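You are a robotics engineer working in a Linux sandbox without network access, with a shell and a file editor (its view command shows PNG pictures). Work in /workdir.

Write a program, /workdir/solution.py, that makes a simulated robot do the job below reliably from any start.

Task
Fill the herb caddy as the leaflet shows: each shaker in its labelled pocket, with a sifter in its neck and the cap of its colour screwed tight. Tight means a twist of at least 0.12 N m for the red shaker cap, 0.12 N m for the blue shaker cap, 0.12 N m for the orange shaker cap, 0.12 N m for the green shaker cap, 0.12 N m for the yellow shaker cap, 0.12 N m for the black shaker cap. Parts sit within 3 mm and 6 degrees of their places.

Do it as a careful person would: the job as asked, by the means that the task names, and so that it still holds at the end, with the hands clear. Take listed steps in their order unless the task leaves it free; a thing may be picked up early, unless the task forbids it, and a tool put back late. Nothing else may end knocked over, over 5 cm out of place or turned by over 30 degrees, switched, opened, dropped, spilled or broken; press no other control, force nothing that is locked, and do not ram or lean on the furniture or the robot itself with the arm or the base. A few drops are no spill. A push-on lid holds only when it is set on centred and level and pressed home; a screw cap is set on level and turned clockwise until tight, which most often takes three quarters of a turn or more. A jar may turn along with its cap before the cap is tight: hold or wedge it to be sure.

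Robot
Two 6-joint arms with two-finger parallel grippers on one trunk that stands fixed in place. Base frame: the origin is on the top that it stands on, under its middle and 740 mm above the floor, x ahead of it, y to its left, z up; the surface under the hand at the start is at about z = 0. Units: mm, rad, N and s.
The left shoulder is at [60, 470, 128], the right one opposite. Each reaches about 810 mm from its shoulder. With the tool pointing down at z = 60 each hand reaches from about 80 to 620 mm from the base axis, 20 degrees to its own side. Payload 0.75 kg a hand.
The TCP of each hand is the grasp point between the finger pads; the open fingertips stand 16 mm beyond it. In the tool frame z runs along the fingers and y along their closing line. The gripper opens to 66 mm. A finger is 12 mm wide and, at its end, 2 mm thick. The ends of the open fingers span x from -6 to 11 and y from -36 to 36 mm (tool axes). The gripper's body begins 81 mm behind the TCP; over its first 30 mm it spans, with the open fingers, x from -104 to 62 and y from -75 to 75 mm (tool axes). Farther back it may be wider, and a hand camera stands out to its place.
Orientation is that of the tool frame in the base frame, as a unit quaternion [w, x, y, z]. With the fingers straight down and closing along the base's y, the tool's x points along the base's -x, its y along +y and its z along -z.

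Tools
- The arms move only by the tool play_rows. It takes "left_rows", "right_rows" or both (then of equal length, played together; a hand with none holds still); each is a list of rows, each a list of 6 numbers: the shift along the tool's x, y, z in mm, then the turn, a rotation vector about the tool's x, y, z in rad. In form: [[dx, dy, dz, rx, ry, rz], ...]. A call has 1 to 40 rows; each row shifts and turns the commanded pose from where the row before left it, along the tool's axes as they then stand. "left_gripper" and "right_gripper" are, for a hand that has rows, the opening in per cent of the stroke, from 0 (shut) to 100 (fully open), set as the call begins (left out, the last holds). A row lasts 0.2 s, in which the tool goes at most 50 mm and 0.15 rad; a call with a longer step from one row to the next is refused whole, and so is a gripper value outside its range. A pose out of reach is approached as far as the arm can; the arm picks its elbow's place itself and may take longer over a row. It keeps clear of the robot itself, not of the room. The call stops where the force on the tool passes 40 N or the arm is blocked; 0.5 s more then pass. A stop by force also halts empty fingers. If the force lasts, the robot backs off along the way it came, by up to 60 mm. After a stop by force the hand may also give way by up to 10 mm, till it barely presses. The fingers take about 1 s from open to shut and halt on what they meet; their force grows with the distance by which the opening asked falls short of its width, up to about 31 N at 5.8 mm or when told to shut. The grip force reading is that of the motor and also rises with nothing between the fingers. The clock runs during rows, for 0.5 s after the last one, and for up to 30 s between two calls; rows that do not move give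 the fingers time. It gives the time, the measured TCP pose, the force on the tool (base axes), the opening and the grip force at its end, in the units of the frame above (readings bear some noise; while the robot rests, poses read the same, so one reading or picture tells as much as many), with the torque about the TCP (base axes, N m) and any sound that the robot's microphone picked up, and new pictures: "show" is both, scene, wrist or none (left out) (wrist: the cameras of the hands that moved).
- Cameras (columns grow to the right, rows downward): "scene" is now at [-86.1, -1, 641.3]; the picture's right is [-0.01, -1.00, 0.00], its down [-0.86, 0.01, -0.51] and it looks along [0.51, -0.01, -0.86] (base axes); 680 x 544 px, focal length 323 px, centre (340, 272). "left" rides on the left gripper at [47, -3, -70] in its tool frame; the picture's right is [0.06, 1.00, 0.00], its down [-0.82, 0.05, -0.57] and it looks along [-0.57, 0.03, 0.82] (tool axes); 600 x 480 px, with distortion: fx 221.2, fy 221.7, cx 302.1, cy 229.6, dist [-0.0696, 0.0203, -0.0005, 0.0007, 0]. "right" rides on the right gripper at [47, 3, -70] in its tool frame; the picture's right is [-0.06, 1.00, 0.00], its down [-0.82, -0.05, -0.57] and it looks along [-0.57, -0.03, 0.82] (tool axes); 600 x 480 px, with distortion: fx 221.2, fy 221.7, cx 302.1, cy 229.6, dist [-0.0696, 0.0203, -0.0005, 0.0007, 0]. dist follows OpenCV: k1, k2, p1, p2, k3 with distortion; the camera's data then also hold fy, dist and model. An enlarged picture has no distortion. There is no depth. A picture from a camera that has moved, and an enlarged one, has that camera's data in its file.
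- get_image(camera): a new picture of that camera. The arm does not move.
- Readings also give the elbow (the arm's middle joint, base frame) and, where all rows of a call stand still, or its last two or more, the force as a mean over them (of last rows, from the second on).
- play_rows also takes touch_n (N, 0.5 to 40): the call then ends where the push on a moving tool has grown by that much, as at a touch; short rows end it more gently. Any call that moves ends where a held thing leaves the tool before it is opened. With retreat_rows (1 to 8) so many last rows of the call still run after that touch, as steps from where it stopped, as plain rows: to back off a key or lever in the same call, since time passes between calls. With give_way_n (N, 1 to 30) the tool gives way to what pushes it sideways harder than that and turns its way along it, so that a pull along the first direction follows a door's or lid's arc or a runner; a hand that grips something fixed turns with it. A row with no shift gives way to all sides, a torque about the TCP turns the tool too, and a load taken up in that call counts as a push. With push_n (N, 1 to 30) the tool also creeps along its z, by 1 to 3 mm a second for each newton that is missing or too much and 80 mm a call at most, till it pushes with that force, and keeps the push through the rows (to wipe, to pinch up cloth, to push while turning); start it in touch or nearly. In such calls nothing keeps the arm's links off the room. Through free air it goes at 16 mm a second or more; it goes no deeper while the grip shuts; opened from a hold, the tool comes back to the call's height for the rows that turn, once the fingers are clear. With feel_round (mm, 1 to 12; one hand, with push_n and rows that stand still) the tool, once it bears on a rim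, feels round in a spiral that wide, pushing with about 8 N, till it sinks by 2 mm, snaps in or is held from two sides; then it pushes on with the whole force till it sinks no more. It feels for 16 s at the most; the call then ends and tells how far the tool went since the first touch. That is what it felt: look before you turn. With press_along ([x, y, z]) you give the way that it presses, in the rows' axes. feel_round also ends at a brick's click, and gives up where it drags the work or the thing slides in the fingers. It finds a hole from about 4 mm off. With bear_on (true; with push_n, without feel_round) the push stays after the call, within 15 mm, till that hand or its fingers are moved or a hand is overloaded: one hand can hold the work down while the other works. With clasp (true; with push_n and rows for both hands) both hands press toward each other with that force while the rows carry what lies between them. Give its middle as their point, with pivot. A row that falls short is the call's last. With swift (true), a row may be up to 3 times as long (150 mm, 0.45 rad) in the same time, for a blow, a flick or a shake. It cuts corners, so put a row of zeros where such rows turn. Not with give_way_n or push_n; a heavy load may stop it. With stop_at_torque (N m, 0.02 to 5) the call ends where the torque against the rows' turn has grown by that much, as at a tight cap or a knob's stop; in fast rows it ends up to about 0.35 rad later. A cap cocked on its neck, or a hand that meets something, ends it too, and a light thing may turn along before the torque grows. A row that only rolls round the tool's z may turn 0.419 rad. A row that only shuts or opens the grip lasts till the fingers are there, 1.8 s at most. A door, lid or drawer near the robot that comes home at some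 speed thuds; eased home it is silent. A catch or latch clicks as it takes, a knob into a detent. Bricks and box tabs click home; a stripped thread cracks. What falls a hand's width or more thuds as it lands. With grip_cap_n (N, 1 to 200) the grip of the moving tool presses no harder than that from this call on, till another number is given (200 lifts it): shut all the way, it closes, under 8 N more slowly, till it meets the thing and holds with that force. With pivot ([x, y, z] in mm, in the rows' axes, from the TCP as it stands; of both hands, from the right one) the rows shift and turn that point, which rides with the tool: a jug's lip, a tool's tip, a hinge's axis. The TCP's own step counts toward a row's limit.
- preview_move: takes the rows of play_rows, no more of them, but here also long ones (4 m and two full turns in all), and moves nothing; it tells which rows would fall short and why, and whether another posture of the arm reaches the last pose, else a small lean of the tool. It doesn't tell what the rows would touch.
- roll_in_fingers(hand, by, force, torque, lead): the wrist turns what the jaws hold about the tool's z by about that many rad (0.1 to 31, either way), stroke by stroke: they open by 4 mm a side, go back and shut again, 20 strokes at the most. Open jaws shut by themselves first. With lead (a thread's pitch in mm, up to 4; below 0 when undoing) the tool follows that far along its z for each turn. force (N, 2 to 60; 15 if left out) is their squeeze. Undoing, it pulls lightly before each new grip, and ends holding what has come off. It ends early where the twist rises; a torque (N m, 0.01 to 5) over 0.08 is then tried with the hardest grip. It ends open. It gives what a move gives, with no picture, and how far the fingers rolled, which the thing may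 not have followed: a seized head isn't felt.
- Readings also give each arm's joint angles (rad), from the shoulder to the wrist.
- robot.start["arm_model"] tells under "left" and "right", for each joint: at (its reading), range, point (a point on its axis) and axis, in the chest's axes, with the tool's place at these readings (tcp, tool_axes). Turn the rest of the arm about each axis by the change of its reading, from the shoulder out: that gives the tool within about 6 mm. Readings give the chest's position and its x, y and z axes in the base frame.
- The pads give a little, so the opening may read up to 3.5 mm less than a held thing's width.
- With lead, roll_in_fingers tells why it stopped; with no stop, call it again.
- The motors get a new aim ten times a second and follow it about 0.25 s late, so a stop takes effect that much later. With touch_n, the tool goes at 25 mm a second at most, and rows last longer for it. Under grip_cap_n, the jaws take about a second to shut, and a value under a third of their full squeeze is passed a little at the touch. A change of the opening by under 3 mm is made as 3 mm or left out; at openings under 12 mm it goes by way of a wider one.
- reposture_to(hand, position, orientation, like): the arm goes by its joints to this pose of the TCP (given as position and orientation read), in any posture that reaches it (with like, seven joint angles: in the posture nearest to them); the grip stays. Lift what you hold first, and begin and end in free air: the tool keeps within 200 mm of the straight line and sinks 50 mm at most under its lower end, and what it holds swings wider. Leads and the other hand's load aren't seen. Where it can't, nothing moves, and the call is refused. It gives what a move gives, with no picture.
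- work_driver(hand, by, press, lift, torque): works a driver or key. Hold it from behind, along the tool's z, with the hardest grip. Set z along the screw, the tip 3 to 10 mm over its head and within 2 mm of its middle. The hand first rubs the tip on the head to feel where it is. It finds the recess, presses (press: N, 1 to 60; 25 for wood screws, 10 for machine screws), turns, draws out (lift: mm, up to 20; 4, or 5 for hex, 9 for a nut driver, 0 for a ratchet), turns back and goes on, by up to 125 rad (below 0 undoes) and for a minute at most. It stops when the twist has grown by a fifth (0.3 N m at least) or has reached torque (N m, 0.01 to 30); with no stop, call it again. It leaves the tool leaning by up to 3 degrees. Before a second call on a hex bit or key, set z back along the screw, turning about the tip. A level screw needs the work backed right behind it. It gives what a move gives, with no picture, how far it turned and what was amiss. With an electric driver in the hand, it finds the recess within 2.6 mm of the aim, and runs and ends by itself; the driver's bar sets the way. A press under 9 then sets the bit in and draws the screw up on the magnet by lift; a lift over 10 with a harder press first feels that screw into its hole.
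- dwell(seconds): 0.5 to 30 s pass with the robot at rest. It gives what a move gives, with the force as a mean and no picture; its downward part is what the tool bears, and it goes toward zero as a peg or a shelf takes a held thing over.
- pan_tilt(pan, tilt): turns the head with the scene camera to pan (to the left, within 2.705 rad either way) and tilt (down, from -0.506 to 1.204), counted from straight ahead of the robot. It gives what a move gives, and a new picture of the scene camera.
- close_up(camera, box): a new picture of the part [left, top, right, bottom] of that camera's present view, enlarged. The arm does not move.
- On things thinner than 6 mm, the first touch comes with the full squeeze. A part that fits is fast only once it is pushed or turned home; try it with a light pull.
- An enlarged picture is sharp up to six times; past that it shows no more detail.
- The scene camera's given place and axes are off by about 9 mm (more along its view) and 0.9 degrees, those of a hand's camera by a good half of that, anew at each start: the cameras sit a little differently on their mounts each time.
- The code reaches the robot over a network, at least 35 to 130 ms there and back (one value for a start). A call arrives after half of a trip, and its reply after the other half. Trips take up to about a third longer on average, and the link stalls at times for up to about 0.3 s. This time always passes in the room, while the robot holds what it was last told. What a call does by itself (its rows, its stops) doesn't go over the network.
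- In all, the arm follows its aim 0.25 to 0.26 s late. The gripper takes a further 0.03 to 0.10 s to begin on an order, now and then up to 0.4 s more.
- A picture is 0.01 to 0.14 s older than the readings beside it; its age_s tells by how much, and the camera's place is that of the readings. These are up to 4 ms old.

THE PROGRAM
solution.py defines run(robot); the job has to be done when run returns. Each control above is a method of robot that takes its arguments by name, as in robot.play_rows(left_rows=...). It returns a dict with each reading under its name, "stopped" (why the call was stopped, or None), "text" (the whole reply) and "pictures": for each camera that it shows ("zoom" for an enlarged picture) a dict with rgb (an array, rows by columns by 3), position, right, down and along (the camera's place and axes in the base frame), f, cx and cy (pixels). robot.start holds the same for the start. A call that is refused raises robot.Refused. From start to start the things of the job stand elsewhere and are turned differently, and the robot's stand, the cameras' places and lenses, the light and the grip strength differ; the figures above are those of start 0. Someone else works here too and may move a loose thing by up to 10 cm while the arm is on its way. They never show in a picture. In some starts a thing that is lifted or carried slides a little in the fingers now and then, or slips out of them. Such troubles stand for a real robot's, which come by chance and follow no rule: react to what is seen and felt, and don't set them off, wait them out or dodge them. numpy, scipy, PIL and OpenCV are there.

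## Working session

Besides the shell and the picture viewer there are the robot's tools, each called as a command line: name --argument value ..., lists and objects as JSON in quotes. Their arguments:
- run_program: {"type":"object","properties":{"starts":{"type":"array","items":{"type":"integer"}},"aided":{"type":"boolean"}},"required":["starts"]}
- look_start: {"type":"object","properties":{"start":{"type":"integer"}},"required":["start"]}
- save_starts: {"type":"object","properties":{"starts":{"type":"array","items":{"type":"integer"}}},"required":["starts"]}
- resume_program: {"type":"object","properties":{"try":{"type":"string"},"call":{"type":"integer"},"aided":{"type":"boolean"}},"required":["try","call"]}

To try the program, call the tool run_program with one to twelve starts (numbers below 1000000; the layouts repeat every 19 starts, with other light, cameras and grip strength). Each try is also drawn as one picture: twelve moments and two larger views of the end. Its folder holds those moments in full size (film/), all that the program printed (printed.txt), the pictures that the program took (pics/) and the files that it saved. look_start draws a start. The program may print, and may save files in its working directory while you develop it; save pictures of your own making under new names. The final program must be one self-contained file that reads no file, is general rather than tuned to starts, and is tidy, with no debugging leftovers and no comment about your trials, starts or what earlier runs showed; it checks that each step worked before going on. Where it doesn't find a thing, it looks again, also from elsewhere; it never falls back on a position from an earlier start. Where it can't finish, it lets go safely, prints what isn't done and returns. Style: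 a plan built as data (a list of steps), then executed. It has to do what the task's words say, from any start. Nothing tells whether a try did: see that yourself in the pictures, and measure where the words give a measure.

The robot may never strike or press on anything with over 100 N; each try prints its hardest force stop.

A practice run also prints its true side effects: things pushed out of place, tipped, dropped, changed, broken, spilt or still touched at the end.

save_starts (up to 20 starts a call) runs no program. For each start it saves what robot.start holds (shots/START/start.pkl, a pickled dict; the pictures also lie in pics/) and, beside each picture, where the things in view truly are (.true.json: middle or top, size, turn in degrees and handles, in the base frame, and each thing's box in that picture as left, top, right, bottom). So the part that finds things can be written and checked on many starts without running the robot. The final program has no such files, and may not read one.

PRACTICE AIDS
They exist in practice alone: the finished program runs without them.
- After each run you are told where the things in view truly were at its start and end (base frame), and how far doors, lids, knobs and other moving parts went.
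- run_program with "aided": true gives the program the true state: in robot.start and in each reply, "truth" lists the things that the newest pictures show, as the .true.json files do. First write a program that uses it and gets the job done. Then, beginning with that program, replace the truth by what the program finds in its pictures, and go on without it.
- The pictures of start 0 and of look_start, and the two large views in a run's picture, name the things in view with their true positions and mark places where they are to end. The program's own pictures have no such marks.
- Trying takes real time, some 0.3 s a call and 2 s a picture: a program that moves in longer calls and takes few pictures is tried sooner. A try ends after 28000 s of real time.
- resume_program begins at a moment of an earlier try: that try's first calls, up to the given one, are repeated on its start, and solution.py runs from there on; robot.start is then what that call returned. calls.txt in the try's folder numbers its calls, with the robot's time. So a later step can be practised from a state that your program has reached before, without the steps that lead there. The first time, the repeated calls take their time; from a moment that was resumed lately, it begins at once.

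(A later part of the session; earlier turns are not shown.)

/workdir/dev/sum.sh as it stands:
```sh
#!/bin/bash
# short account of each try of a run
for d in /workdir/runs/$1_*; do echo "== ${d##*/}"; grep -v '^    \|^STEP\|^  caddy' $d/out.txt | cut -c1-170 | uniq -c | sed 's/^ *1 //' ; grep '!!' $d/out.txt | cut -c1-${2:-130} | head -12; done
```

```bash
cd /workdir; dev/sum.sh 045
```

```text
== 045_start132
DROP shaker red [279.8  10.9  36.2] gap -38 #114
stand the red shaker in its pocket: the shaker has left the fingers
put a sifter in the orange shaker: the part has gone from under the hand
DROP sifter None [ 175.4 -218.7   26.3] gap 183 #471
put a sifter in the yellow shaker: the right arm was stopped: dev: the held thing left the tool
DROP cap yellow [352.4  93.1  84.8] gap -44 #872
DONE call 909 t 1456.7 real 1825
== 045_start133
DROP cap red [277.6  93.  107.2] gap -20 #489
screw the red cap tight: the left arm was stopped: dev: the held thing left the tool
DONE call 797 t 1247.3 real 1575
== 045_start134
DROP shaker red [ 301.6 -162.8   37.6] gap 78 #107
stand the red shaker in its pocket: the right arm was stopped: dev: the held thing left the tool
DROP shaker red [395.5  41.4  44.5] gap -36 #153
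stand the red shaker in its pocket: the left arm was stopped: dev: the held thing left the tool
DROP shaker blue [321.1 244.7  37.1] gap 81 #230
stand the blue shaker in its pocket: the left arm was stopped: dev: the held thing left the tool
      2 stand the black shaker in its pocket: the shaker does not go in
DROP shaker black [ 13.4 178.9  24.5] gap 199 #531
put a sifter in the yellow shaker: the left arm was stopped: stopped in row 29 (left hand): the held thing left the tool; the commanded pose is now the measured one
DONE call 1259 t 1983.2 real 2348
    !! 464 stopped in row 3 (left hand): it sank and bears again, or is held from two sides; the commanded pose is now the measure
    !! 479 stopped in row 3 (left hand): it sank and bears again, or is held from two sides; the commanded pose is now the measure
    !! 767 stopped in row 29 (left hand): the held thing left the tool; the commanded pose is now the measured one []
== 045_start137
DROP shaker blue [154.9  69.    0.8] gap 79 #178
DROP shaker black [282.6  12.9  32.2] gap -51 #226
stand the yellow shaker in its pocket: the part has gone from under the hand
DROP shaker yellow [361.7 261.3  36.1] gap 133 #330
stand the yellow shaker in its pocket: the left arm was stopped: dev: the held thing left the tool
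stand the yellow shaker in its pocket: the shaker is not where it was
DROP sifter None [  79.2 -267.5   14.1] gap 217 #519
put a sifter in the blue shaker: the right arm was stopped: dev: the held thing left the tool
DONE call 1052 t 1666.7 real 2068
    !! 266 stopped in row 3 (right hand): it sank and bears again, or is held from two sides; the commanded pose is now the measur
== 045_start138
calibrate the right arm: the right hand does not see the caddy where it was
stand the red shaker in its pocket: the shaker is not where it was
DROP shaker red [333.   49.4  28.8] gap -37 #184
stand the red shaker in its pocket: the shaker has left the fingers
DROP sifter None [ 256.2 -249.2   26.9] gap 129 #430
put a sifter in the blue shaker: the right arm was stopped: dev: the held thing left the tool
DROP cap orange [155.7 -32.7  47.7] gap 62 #528
screw the orange cap tight: the left arm was stopped: dev: the held thing left the tool
DROP cap blue [232.1 -65.3  97.3] gap 9 #750
screw the blue cap tight: the right arm was stopped: dev: the held thing left the tool
screw the blue cap tight: the cap does not go in
DONE call 1074 t 1798.7 real 2260
== 045_start139
stand the blue shaker in its pocket: the left arm was stopped: stopped in row 31 (left hand): the held thing left the tool; the commanded pose is now the measured one
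stand the blue shaker in its pocket: the shaker does not sit well in the fingers
DROP shaker black [234.2 148.9  45. ] gap 37 #271
stand the black shaker in its pocket: the left arm was stopped: dev: the held thing left the tool
stand the black shaker in its pocket: the part has gone from under the hand
stand the black shaker in its pocket: the shaker is not where it was
stand the black shaker in its pocket: the part has gone from under the hand
stand the black shaker in its pocket: the shaker is not where it was
DROP sifter None [386.3  57.   90.2] gap -43 #687
put a sifter in the yellow shaker: the sifter has left the fingers
put a sifter in the yellow shaker: the sifter is not where it was
put a sifter in the yellow shaker: the part has gone from under the hand
put a sifter in the yellow shaker: the fingers did not close on the sifter
put a sifter in the yellow shaker: the sifter is not where it was
put a sifter in the yellow shaker: the left arm was stopped: stopped in row 20 (left hand): the force on the tool passed its limit at 58 N (the readings are from after th
put a sifter in the yellow shaker: the sifter is not where it was
FAILED put a sifter in the yellow shaker
    !! 173 stopped in row 31 (left hand): the held thing left the tool; the commanded pose is now the measured one []
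    !! 472 stopped in row 5 (left hand): the force on the tool passed its limit at 45 N (the readings are from after the stop); th
    !! 794 stopped in row 20 (left hand): the force on the tool passed its limit at 58 N (the readings are from after the stop); t
== 045_start140
stand the orange shaker in its pocket: the shaker does not go in
DROP shaker green [145.6 -60.6  70.8] gap 32 #249
stand the green shaker in its pocket: the left arm was stopped: dev: the held thing left the tool
DROP shaker green [363.4 -34.8  52.9] gap -37 #274
stand the green shaker in its pocket: the right arm was stopped: dev: the held thing left the tool
stand the green shaker in its pocket: the shaker does not sit well in the fingers
stand the green shaker in its pocket: the shaker is not where it was
DROP cap orange [268.9 115.4 100.8] gap 3 #672
screw the orange cap tight: the left arm was stopped: dev: the held thing left the tool
DROP cap blue [228.9  69.1 114.6] gap -44 #903
screw the blue cap tight: the cap has left the fingers
screw the blue cap tight: the cap does not sit well in the fingers
screw the blue cap tight: the left arm was stopped: stopped in row 7 (left hand): the force on the tool passed its limit at 47 N (the readings are from after the stop); t
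screw the blue cap tight: the left arm was stopped: stopped in row 7 (left hand): the force on the tool passed its limit at 65 N (the readings are from after the stop); t
screw the blue cap tight: the left arm was stopped: stopped in row 7 (left hand): the force on the tool passed its limit at 40 N (the readings are from after the stop); t
screw the blue cap tight: the left arm was stopped: stopped in row 7 (left hand): the force on the tool passed its limit at 47 N (the readings are from after the stop); t
screw the blue cap tight: the left arm was stopped: stopped in row 8 (left hand): the force on the tool passed its limit at 48 N (the readings are from after the stop); t
FAILED screw the blue cap tight
clear the hands: the left arm was stopped: stopped in row 3 (left hand): the force on the tool passed its limit at 52 N (the readings are from after the stop); the comman
clear the hands: the left arm was stopped: stopped in row 8 (left hand): the force on the tool passed its limit at 47 N (the readings are from after the stop); the comman
clear the hands: the left arm was stopped: stopped in row 8 (left hand): the force on the tool passed its limit at 48 N (the readings are from after the stop); the comman
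    !! 1022 stopped in row 7 (left hand): the force on the tool passed its limit at 47 N (the readings are from after the stop); t
    !! 1034 stopped in row 7 (left hand): the force on the tool passed its limit at 65 N (the readings are from after the stop); t
    !! 1046 stopped in row 7 (left hand): the force on the tool passed its limit at 40 N (the readings are from after the stop); t
    !! 1058 stopped in row 7 (left hand): the force on the tool passed its limit at 47 N (the readings are from after the stop); t
    !! 1070 stopped in row 8 (left hand): the force on the tool passed its limit at 48 N (the readings are from after the stop); t
    !! 1072 stopped in row 3 (left hand): the force on the tool passed its limit at 52 N (the readings are from after the stop); t
    !! 1085 stopped in row 8 (left hand): the force on the tool passed its limit at 47 N (the readings are from after the stop); t
    !! 1098 stopped in row 8 (left hand): the force on the tool passed its limit at 48 N (the readings are from after the stop); t
== 045_start141
stand the orange shaker in its pocket: the shaker is not where it was
stand the black shaker in its pocket: the shaker does not sit well in the fingers
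stand the black shaker in its pocket: the shaker does not go in
DROP sifter None [310.6 153.2  97.2] gap -12 #463
put a sifter in the blue shaker: the left arm was stopped: dev: the held thing left the tool
DROP sifter None [327.5 159.1  97.1] gap -4 #489
put a sifter in the blue shaker: the left arm was stopped: dev: the held thing left the tool
put a sifter in the yellow shaker: the part has gone from under the hand
put a sifter in the yellow shaker: the fingers did not close on the sifter
      2 put a sifter in the yellow shaker: the sifter is not where it was
put a sifter in the yellow shaker: the part has gone from under the hand
      2 put a sifter in the yellow shaker: the sifter is not where it was
FAILED put a sifter in the yellow shaker
```

```bash
cd /workdir; sed -n '/STEP 4/,/STEP 5/p' runs/045_start140/out.txt | cut -c1-150 | head -70
```

```text
STEP 4 stand the orange shaker in its pocket call 58 t 117.7 real 164
      see shaker orange w20 [ 5.2  1.3  3.2 -0.1 -0.2 -0.1] s0.82 n91 #63
    examine ('[ 396.7 -323.5   42.9]', 'slant 0') #62-63
      see shaker orange w8 [ 0.6  0.2 -0.5  0.   0.  -0. ] s0.85 n94 #65
    pick ('right', 'shaker', 'orange', '[ 391.5 -324.8    2.7] y8.4 t0.1', 41.3) #58-68
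    check_caddy [ 0.8 -1.5 -0.6  0.1] #70-71
      see shaker orange w8 [-1.2 -0.9 -2.8 -0.7 -0.1  0. ] s0.78 n62 #72
    check_held [ 3.   1.1 60.7] y90.0 t0.8 p-0 #71-72
    dip ('8.0', '[-0.3 -0.9 -8.1]', [-1.5, -6.3, -1.0]) #75-76
    dip ('9.0', '[-0.  -0.7 -8.5]', [-1.0, -2.5, 0.6]) #77-78
    lower (np.False_, '[-0.2 -1.3  6.  -0.  -0.3]', 'r490') #72-78
    check_caddy [ 0.2 -0.1  0.1  0. ] #81-82
      see shaker orange w8 [-0.1 -0.3 -0.7 -0.3 -0.1  0.2] s0.84 n65 #83
    check_held [ 2.9  1.4 61.4] y89.8 t1.2 p-1 #82-83
    dip ('9.0', '[-0.  -0.6 -8.1]', [-1.6, -4.0, 0.7]) #87-88
    dip ('9.0', '[-0.2 -1.1 -8.1]', [-1.8, -4.0, 0.7]) #89-90
    lower (np.False_, '[-0.1 -1.7  5.7  0.2 -0.1]', 'r490') #83-90
    check_caddy [-0.2  0.1  0.1  0.1] #93-94
      see shaker orange w8 [ 0.   0.2  0.2  0.1 -0.  -0.2] s0.75 n58 #95
    check_held [ 3.   1.2 61.2] y90.0 t1.1 p-1 #94-95
    dip ('10.2', '[ 0.3 -0.3 -8.6]', [-0.3, -0.8, 0.9]) #100-101
    dip ('3.7', '[-0.1 -0.  -2.4]', [-0.8, -1.9, 0.3]) #101-102
    dip ('9.0', '[-0.2 -0.8 -8.6]', [-1.4, -2.9, 0.4]) #103-104
    lower (np.False_, '[ 0.1 -1.9  5.1 -0.2 -0.3]', 'r490') #95-104
    check_caddy [ 0.3 -0.8 -0.2  0. ] #107-108
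      see shaker orange w8 [-0.2 -0.2 -1.2 -0.1 -0.3  0.1] s0.74 n59 #109
    check_held [ 2.9  1.4 62.5] y89.9 t1.3 p-1 #108-109
    dip ('8.4', '[ 0.  -0.3 -8.5]', [-2.5, -5.4, -0.9]) #113-114
    dip ('9.0', '[-0.2 -1.1 -8.4]', [-2.5, -5.2, -0.5]) #115-116
    lower (np.False_, '[-0.7 -1.7  4.4 -0.4 -0.4]', 'r489') #109-116
    check_caddy [-0.5  0.3 -0.1  0.1] #119-120
      see shaker orange w8 [ 0.1 -0.1  0.7 -0.2  0.1  0. ] s0.78 n62 #121
    check_held [ 3.   1.5 61.8] y89.9 t1.4 p-1 #120-121
    dip ('10.9', '[ 0.1 -0.4 -9.8]', [0.1, -1.0, 1.3]) #123-124
    dip ('3.1', '[ 0.3  0.7 -0.3]', [-0.6, 2.2, 2.1]) #124-125
    dip ('9.0', '[-0.2 -0.8 -8. ]', [-0.7, -2.4, 0.5]) #126-127
    lower (np.False_, '[-0.1 -1.4  5.8  0.1 -0.3]', 'r489') #121-127
stand the orange shaker in its pocket: the shaker does not go in
    survey ([], []) #134-140
    check_caddy [ 0.8 -1.6 -0.8 -0. ] #143-144
      see shaker orange w8 [-0.   0.1  0.1  0.1  0.  -0.1] s0.81 n63 #145
    check_held [ 2.9  1.4 61.7] y90.0 t1.3 p-1 #144-145
    dip ('9.4', '[-0.2 -0.4 -8.8]', [0.0, 0.7, 1.6]) #146-147
    dip ('9.0', '[-0.1 -0.6 -0.7]', [-4.3, -10.1, 9.8]) #148-149
    lower (np.False_, '[ 0.3 -0.2 13.4  0.9 -0. ]', 'r489') #145-149
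    check_caddy [0.1 0.2 0.3 0. ] #152-153
      see shaker orange w8 [ 0.1  0.2  0.3  0.4 -0.1 -0.2] s0.79 n63 #154
    check_held [ 3.   1.2 61.4] y90.2 t1.0 p-1 #153-154
    dip ('9.8', '[ 0.2 -0.4 -9.1]', [-0.7, -2.7, 0.7]) #159-160
    dip ('9.0', '[ 0.   0.3 -0. ]', [-4.5, -12.4, 9.5]) #161-162
    lower (np.False_, '[ 1.2  1.3 14.9  0.9 -0. ]', 'r489') #154-162
    check_caddy [ 0.  -0.   0.1 -0. ] #165-166
      see shaker orange w8 [-0.1 -0.3 -0.8 -0.4 -0.2  0.1] s0.76 n61 #167
    check_held [ 3.   1.5 62.2] y90.1 t1.4 p-1 #166-167
    dip ('9.1', '[-0.4 -0.4 -8.5]', [-1.6, -4.0, 0.7]) #168-169
    dip ('9.0', '[-0.1 -0.9 -1.2]', [-4.2, -11.5, 9.2]) #170-171
    lower (np.False_, '[-0.6 -0.1 12.7  0.4  0.2]', 'r489') #167-171
    check_caddy [-0.3 -0.3 -0.1 -0. ] #174-175
      see shaker orange w8 [ 0.1 -0.1  0.6 -0.3  0.1  0.1] s0.76 n59 #176
    check_held [ 3.1  1.6 61.6] y90.0 t1.6 p-1 #175-176
    dip ('9.1', '[ 0.2 -0.3 -8. ]', [-0.5, -2.5, 0.2]) #181-182
    dip ('3.0', '[-0.1  0.6 -0.9]', [-0.8, 0.0, 1.0]) #182-183
    dip ('9.0', '[-0.  -1.2 -7.8]', [-1.0, -3.2, 0.5]) #184-185
    lower (np.False_, '[ 0.  -2.   5.6 -0.2 -0.3]', 'r488') #176-185
    check_caddy [ 0.3 -0.6  0.1  0.1] #188-189
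      see shaker orange w8 [ 0.   0.1  0.   0.1 -0.  -0.1] s0.77 n60 #190
    check_held [ 3.1  1.5 61.5] y90.1 t1.5 p-1 #189-190
    dip ('10.7', '[-0.4 -0.4 -8.4]', [0.4, -0.1, 1.5]) #191-192
    dip ('4.3', '[ 0.2 -0.2 -2.4]', [-1.2, -3.3, -0.8]) #192-193
    dip ('5.9', '[-0.2 -0.5 -4.1]', [-0.2, -1.5, 0.7]) #194-195
```

```bash
cd /workdir; sed -n '/STEP 8/,/STEP 9/p' runs/045_start141/out.txt | cut -c1-150 | grep -v '   dip' | head -70
```

```text
STEP 8 stand the black shaker in its pocket call 189 t 301.6 real 274
      see shaker black w20 [-2.4  0.4  2.2 -0.  -0.1 -0.2] s0.84 n93 #194
    examine ('[ 388.7 -257.2   41.1]', 'slant 0') #193-194
      see shaker black w8 [ 0.2  0.1 -0.6 -0.1  0.2  0.3] s0.79 n88 #196
    pick ('right', 'shaker', 'black', '[ 391.1 -257.5    1.9] y93.4 t0.1', 41.4) #189-199
      see shaker black w8 [ 0.5  0.3  0.3  0.4 -0.3  0. ] s0.72 n53 #202
    check_held [ 3.8 -0.5 57.5] y-90.0 t0.3 p0 #201-202
    touch_down ('[135.3 -98.9  37.1]', 'slant 0', 'pitch 0', '[ 0.3  1.   1.2  0.3 -0.1 -0.5]') #202-204
    set_down [135.4 -98.7   0. ] y179.5 t0.0 #199-207
      see shaker black w20 [-0.1  0.7  0.2 -0.1 -0.  -0.2] s0.81 n92 #212
    examine ('[135.3 -97.9  37.2]', 'slant 0') #211-212
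      see shaker black w8 [-0.2 -0.7  0.3  0.   0.1 -0.4] s0.88 n98 #214
    pick ('left', 'shaker', 'black', '[135.4 -98.7   0. ] y179.5 t0.0', 41.4) #207-217
    check_caddy [-0.   0.1 -0.1 -0. ] #219-220
      see shaker black w8 [-2.4 -8.7 -4.7 -2.6 -0.8 -0.7] s0.54 n49 #221
    check_held [-4.6 -1.7 63.4] y90.7 t2.4 p2 #220-221
    lower (np.False_, '[-1.3 -4.6 10.4 -1.2  0.6]', 'r491') #221-227
    check_caddy [ 0.3  0.1 -0.1  0. ] #230-231
      see shaker black w8 NONE #232
      see shaker black w8 NONE #232
    check_held [-4.6 -1.7 63.4] y90.7 t2.4 p2 #231-232
stand the black shaker in its pocket: the shaker does not sit well in the fingers
    survey ([], []) #236-242
    check_caddy [-0.1  0.1 -0.1  0. ] #244-245
      see shaker black w8 [ 1.4 -2.3  0.7 -0.9  0.4  3.1] s0.49 n42 #246
    check_held [-6.8 -0.2 62.6] y87.6 t3.2 p3 #245-246
    lower (np.False_, '[ 0.3 -3.  10.6 -0.8  0.1]', 'r491') #246-254
    check_caddy [-0.1  0.   0.  -0. ] #257-258
      see shaker black w8 NONE #259
      see shaker black w8 [ 3.2 -1.8 -0.1 -2.5 -5.8 -1.6] s0.48 n43 #259
    check_held [-8.2  3.2 62.5] y89.4 t8.4 p5 #258-259
    lower (np.False_, '[ 1.8 -3.4 11.5 -1.  -0.1]', 'r490') #259-265
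    check_caddy [0.3 0.2 0.4 0.1] #268-269
      see shaker black w8 [ 0.5 -0.5 -1.1 -0.4 -0.4  0.7] s0.49 n43 #270
    check_held [-8.8  3.9 63.5] y88.8 t9.1 p5 #269-270
    lower (np.False_, '[ 1.  -3.1 10.3 -1.1  0.3]', 'r490') #270-276
    check_caddy [-0.  -0.3 -0.4 -0. ] #279-280
      see shaker black w8 [ 0.4 -0.3  0.1 -0.6 -0.3  0.3] s0.51 n46 #281
    check_held [-9.1  4.3 63.4] y88.5 t9.7 p6 #280-281
    lower (np.False_, '[ 0.3 -1.2 10.7 -1.   0.1]', 'r491') #281-291
    check_caddy [-0.2  0.1  0.2 -0. ] #294-295
      see shaker black w8 NONE #296
      see shaker black w8 [-8.5  6.1  6.8  7.8  8.7  0.3] s0.48 n44 #296
    check_held [-3.3 -5.6 58.4] y87.8 t2.0 p-1 #295-296
    lower (np.False_, '[-4.2 -5.  15.2 -0.9  0.6]', 'r491') #296-305
stand the black shaker in its pocket: the shaker does not go in
    survey ([], []) #312-318
      see shaker black w8 [-0.6  1.1 -0.   0.7  0.7 -5.3] s0.49 n41 #321
    check_held [-2.1 -6.2 58.4] y93.2 t3.0 p-2 #320-321
    touch_down ('[130.8 108.5  37.1]', 'slant 0', 'pitch -2', '[ 0.8 -1.5 -0.  -0.1 -0.2 -0.3]') #321-323
    set_down [131.  108.4   0. ] y179.7 t0.0 #318-326
      see shaker black w20 NONE #331
        tipped [ 6.1 14.6  0.6 -0.1  0.1  0.9] s0.84 n75
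    examine ('[137.1 123.1  37.6]', 'slant 0') #330-331
      see shaker black w8 [-0.3 -1.   0.8 -0.  -0.1  0.3] s0.90 n101 #334
    pick ('left', 'shaker', 'black', '[131.  108.4   0. ] y179.7 t0.0', 41.4) #328-337
    check_caddy [-0.1 -0.  -0.   0.1] #339-340
      see shaker black w8 [-0.3 -1.  -2.9 -0.7 -0.1 -0.2] s0.69 n58 #341
    check_held [ 3.3 -0.2 61.1] y-179.8 t0.7 p1 #340-341
    lower (True, '[-0.5 -0.8 -2.6 -0.1  0.1]', 'r491') #341-346
      see shaker black w10 [-0.1 -0.2 -1.7 -0.1  0.  -0.3] s0.74 n83 #351
    confirm [-0.2  0.1 -1.7] y-0.1 t0.1 #349-351
STEP 9 stand the yellow shaker in its pocket call 351 t 518.9 real 498
```

```bash
cd /workdir && ls && wc -l src/*.py && cat src/p1_geometry.py
```

```text
__pycache__
all_true.txt
dev
pics
runs
shots
solution.py
src
start0
  148 src/p1_geometry.py
  576 src/p2_vision.py
  357 src/p3_arm.py
  328 src/p4_bench.py
  255 src/p5_work.py
  339 src/p6_job.py
 2003 total
"""Fills the herb caddy as its leaflet shows: shakers, then sifters, then caps.

Lengths are in mm and angles in rad.  A pose is a 4 x 4 matrix.  The world frame is the
base frame as the scene camera sees it; both arms are calibrated to it on the caddy's labels.
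"""
import copy
from collections import deque, namedtuple
from contextlib import suppress

import cv2
import numpy as np
from scipy.optimize import least_squares
from scipy.spatial.transform import Rotation

# ------------------------------------------------------------------ the things

# The leaflet's view from above: each pocket's middle in the caddy's frame.
POCKETS = {"green": (-76, 48), "red": (0, 48), "orange": (76, 48),
           "yellow": (-76, -34), "black": (0, -34), "blue": (76, -34)}
CADDY_HALF, CADDY_TOP, POCKET_FLOOR = np.array([120.0, 85.0]), 34.0, 12.0
LABEL_HALF, LABEL_SHIFT = np.array([28.0, 8.0]), np.array([0.0, -37.6])
SHAKER_HALF, SHAKER_TOP, SHAKER_CORNER, BAND = 21.15, 74.0, 7.2, (26.4, 52.4)
HERB_HALF, HERB_CORNER, HERB_FOOT, HERB_TOP = 18.6, 7.5, 4.5, 55.4
SIFTER_RADIUS, SIFTER_TOP, SIFTER_BEVEL = 17.8, 14.0, 1.1
HOLE_RADIUS, HOLE_RING, PLATE, PLUG_RADIUS, PLUG_BORE, PLUG_TOP = 2.0, 8.43, 2.0, 14.0, 12.4, 6.0
CAP_RADIUS, CAP_BORE, CAP_TOP, CAP_BEVEL, THREAD_PITCH = 21.9, 19.5, 22.4, 1.5, 4.0
# How high a sifter's foot stands in its shaker, which is also where a cap meets the thread; and a tight cap's.
NECK, SCREWED_DOWN = 68.0, 63.0


class Trouble(Exception):
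    """A step cannot be finished."""


# ------------------------------------------------------------------ geometry

UP = np.array([0.0, 0.0, 1.0])
DOWN = np.diag([-1.0, 1.0, -1.0])


def turn(vector):
    return Rotation.from_rotvec(vector).as_matrix()


def turn_of(rotation):
    return Rotation.from_matrix(rotation).as_rotvec()


def pose(rotation=None, place=(0, 0, 0)):
    T = np.eye(4)
    if rotation is not None:
        T[:3, :3] = rotation
    T[:3, 3] = place
    return T


def inverse(T):
    return pose(T[:3, :3].T, -T[:3, :3].T @ T[:3, 3])


def carried(T, points):
    return np.asarray(points, float) @ T[:3, :3].T + T[:3, 3]


def nudge(step):
    """The pose given by a shift and a rotation vector."""
    return pose(turn(step[3:]), step[:3])


def nudge_of(T):
    return np.r_[T[:3, 3], turn_of(T[:3, :3])]


def shifted(T, by):
    return pose(None, by) @ T


def raised(T, z):
    """The same pose, at this height at least."""
    return shifted(T, max(z - T[2, 3], 0) * UP)


def way_between(T, target):
    """The shift and the turn, in world axes, that lead from one pose to another."""
    return np.r_[target[:3, 3] - T[:3, 3], turn_of(target[:3, :3] @ T[:3, :3].T)]


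def standing(place, yaw=0.0):
    """The pose of an upright thing whose foot is at this place."""
    return pose(turn(yaw * UP), place)


def pointing_down(place, yaw):
    """A vertical tool pose; its camera looks along the heading yaw."""
    return pose(turn(yaw * UP) @ DOWN, place)


def yaw_of(T):
    """The heading of a thing, or of a tool that points down."""
    return float(np.arctan2(-T[0, 1], T[1, 1]))


def tilt_of(T):
    return float(np.arccos(np.clip(abs(T[2, 2]), 0, 1)))


def slant_of(T):
    """How far a thing is from upright; pi when it is upside down."""
    return float(np.arccos(np.clip(T[2, 2], -1, 1)))


def about(point, rotation):
    """The motion that turns things round a point."""
    return pose(rotation, point - rotation @ point)


def wrapped(angle, period=2 * np.pi):
    return (angle + period / 2) % period - period / 2


def heading(angle):
    """Level unit vectors for one angle or for many."""
    angle = np.asarray(angle, float)
    return np.stack([np.cos(angle), np.sin(angle), 0 * angle], -1)


def bearing(vector):
    return float(np.arctan2(vector[1], vector[0]))


def apart(a, b):
    """The level distance between places."""
    return np.linalg.norm(np.asarray(a)[..., :2] - np.asarray(b)[..., :2], axis=-1)


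def at_height(flat, z):
    flat = np.asarray(flat, float)[..., :2]
    return np.concatenate([flat, np.full(flat.shape[:-1] + (1,), z)], -1)


def grid(xs, ys):
    return np.stack(np.meshgrid(xs, ys, indexing="ij"), -1).astype(float)


def ramp(value, low, high):
    return np.clip((value - low) / (high - low), 0, 1)
```

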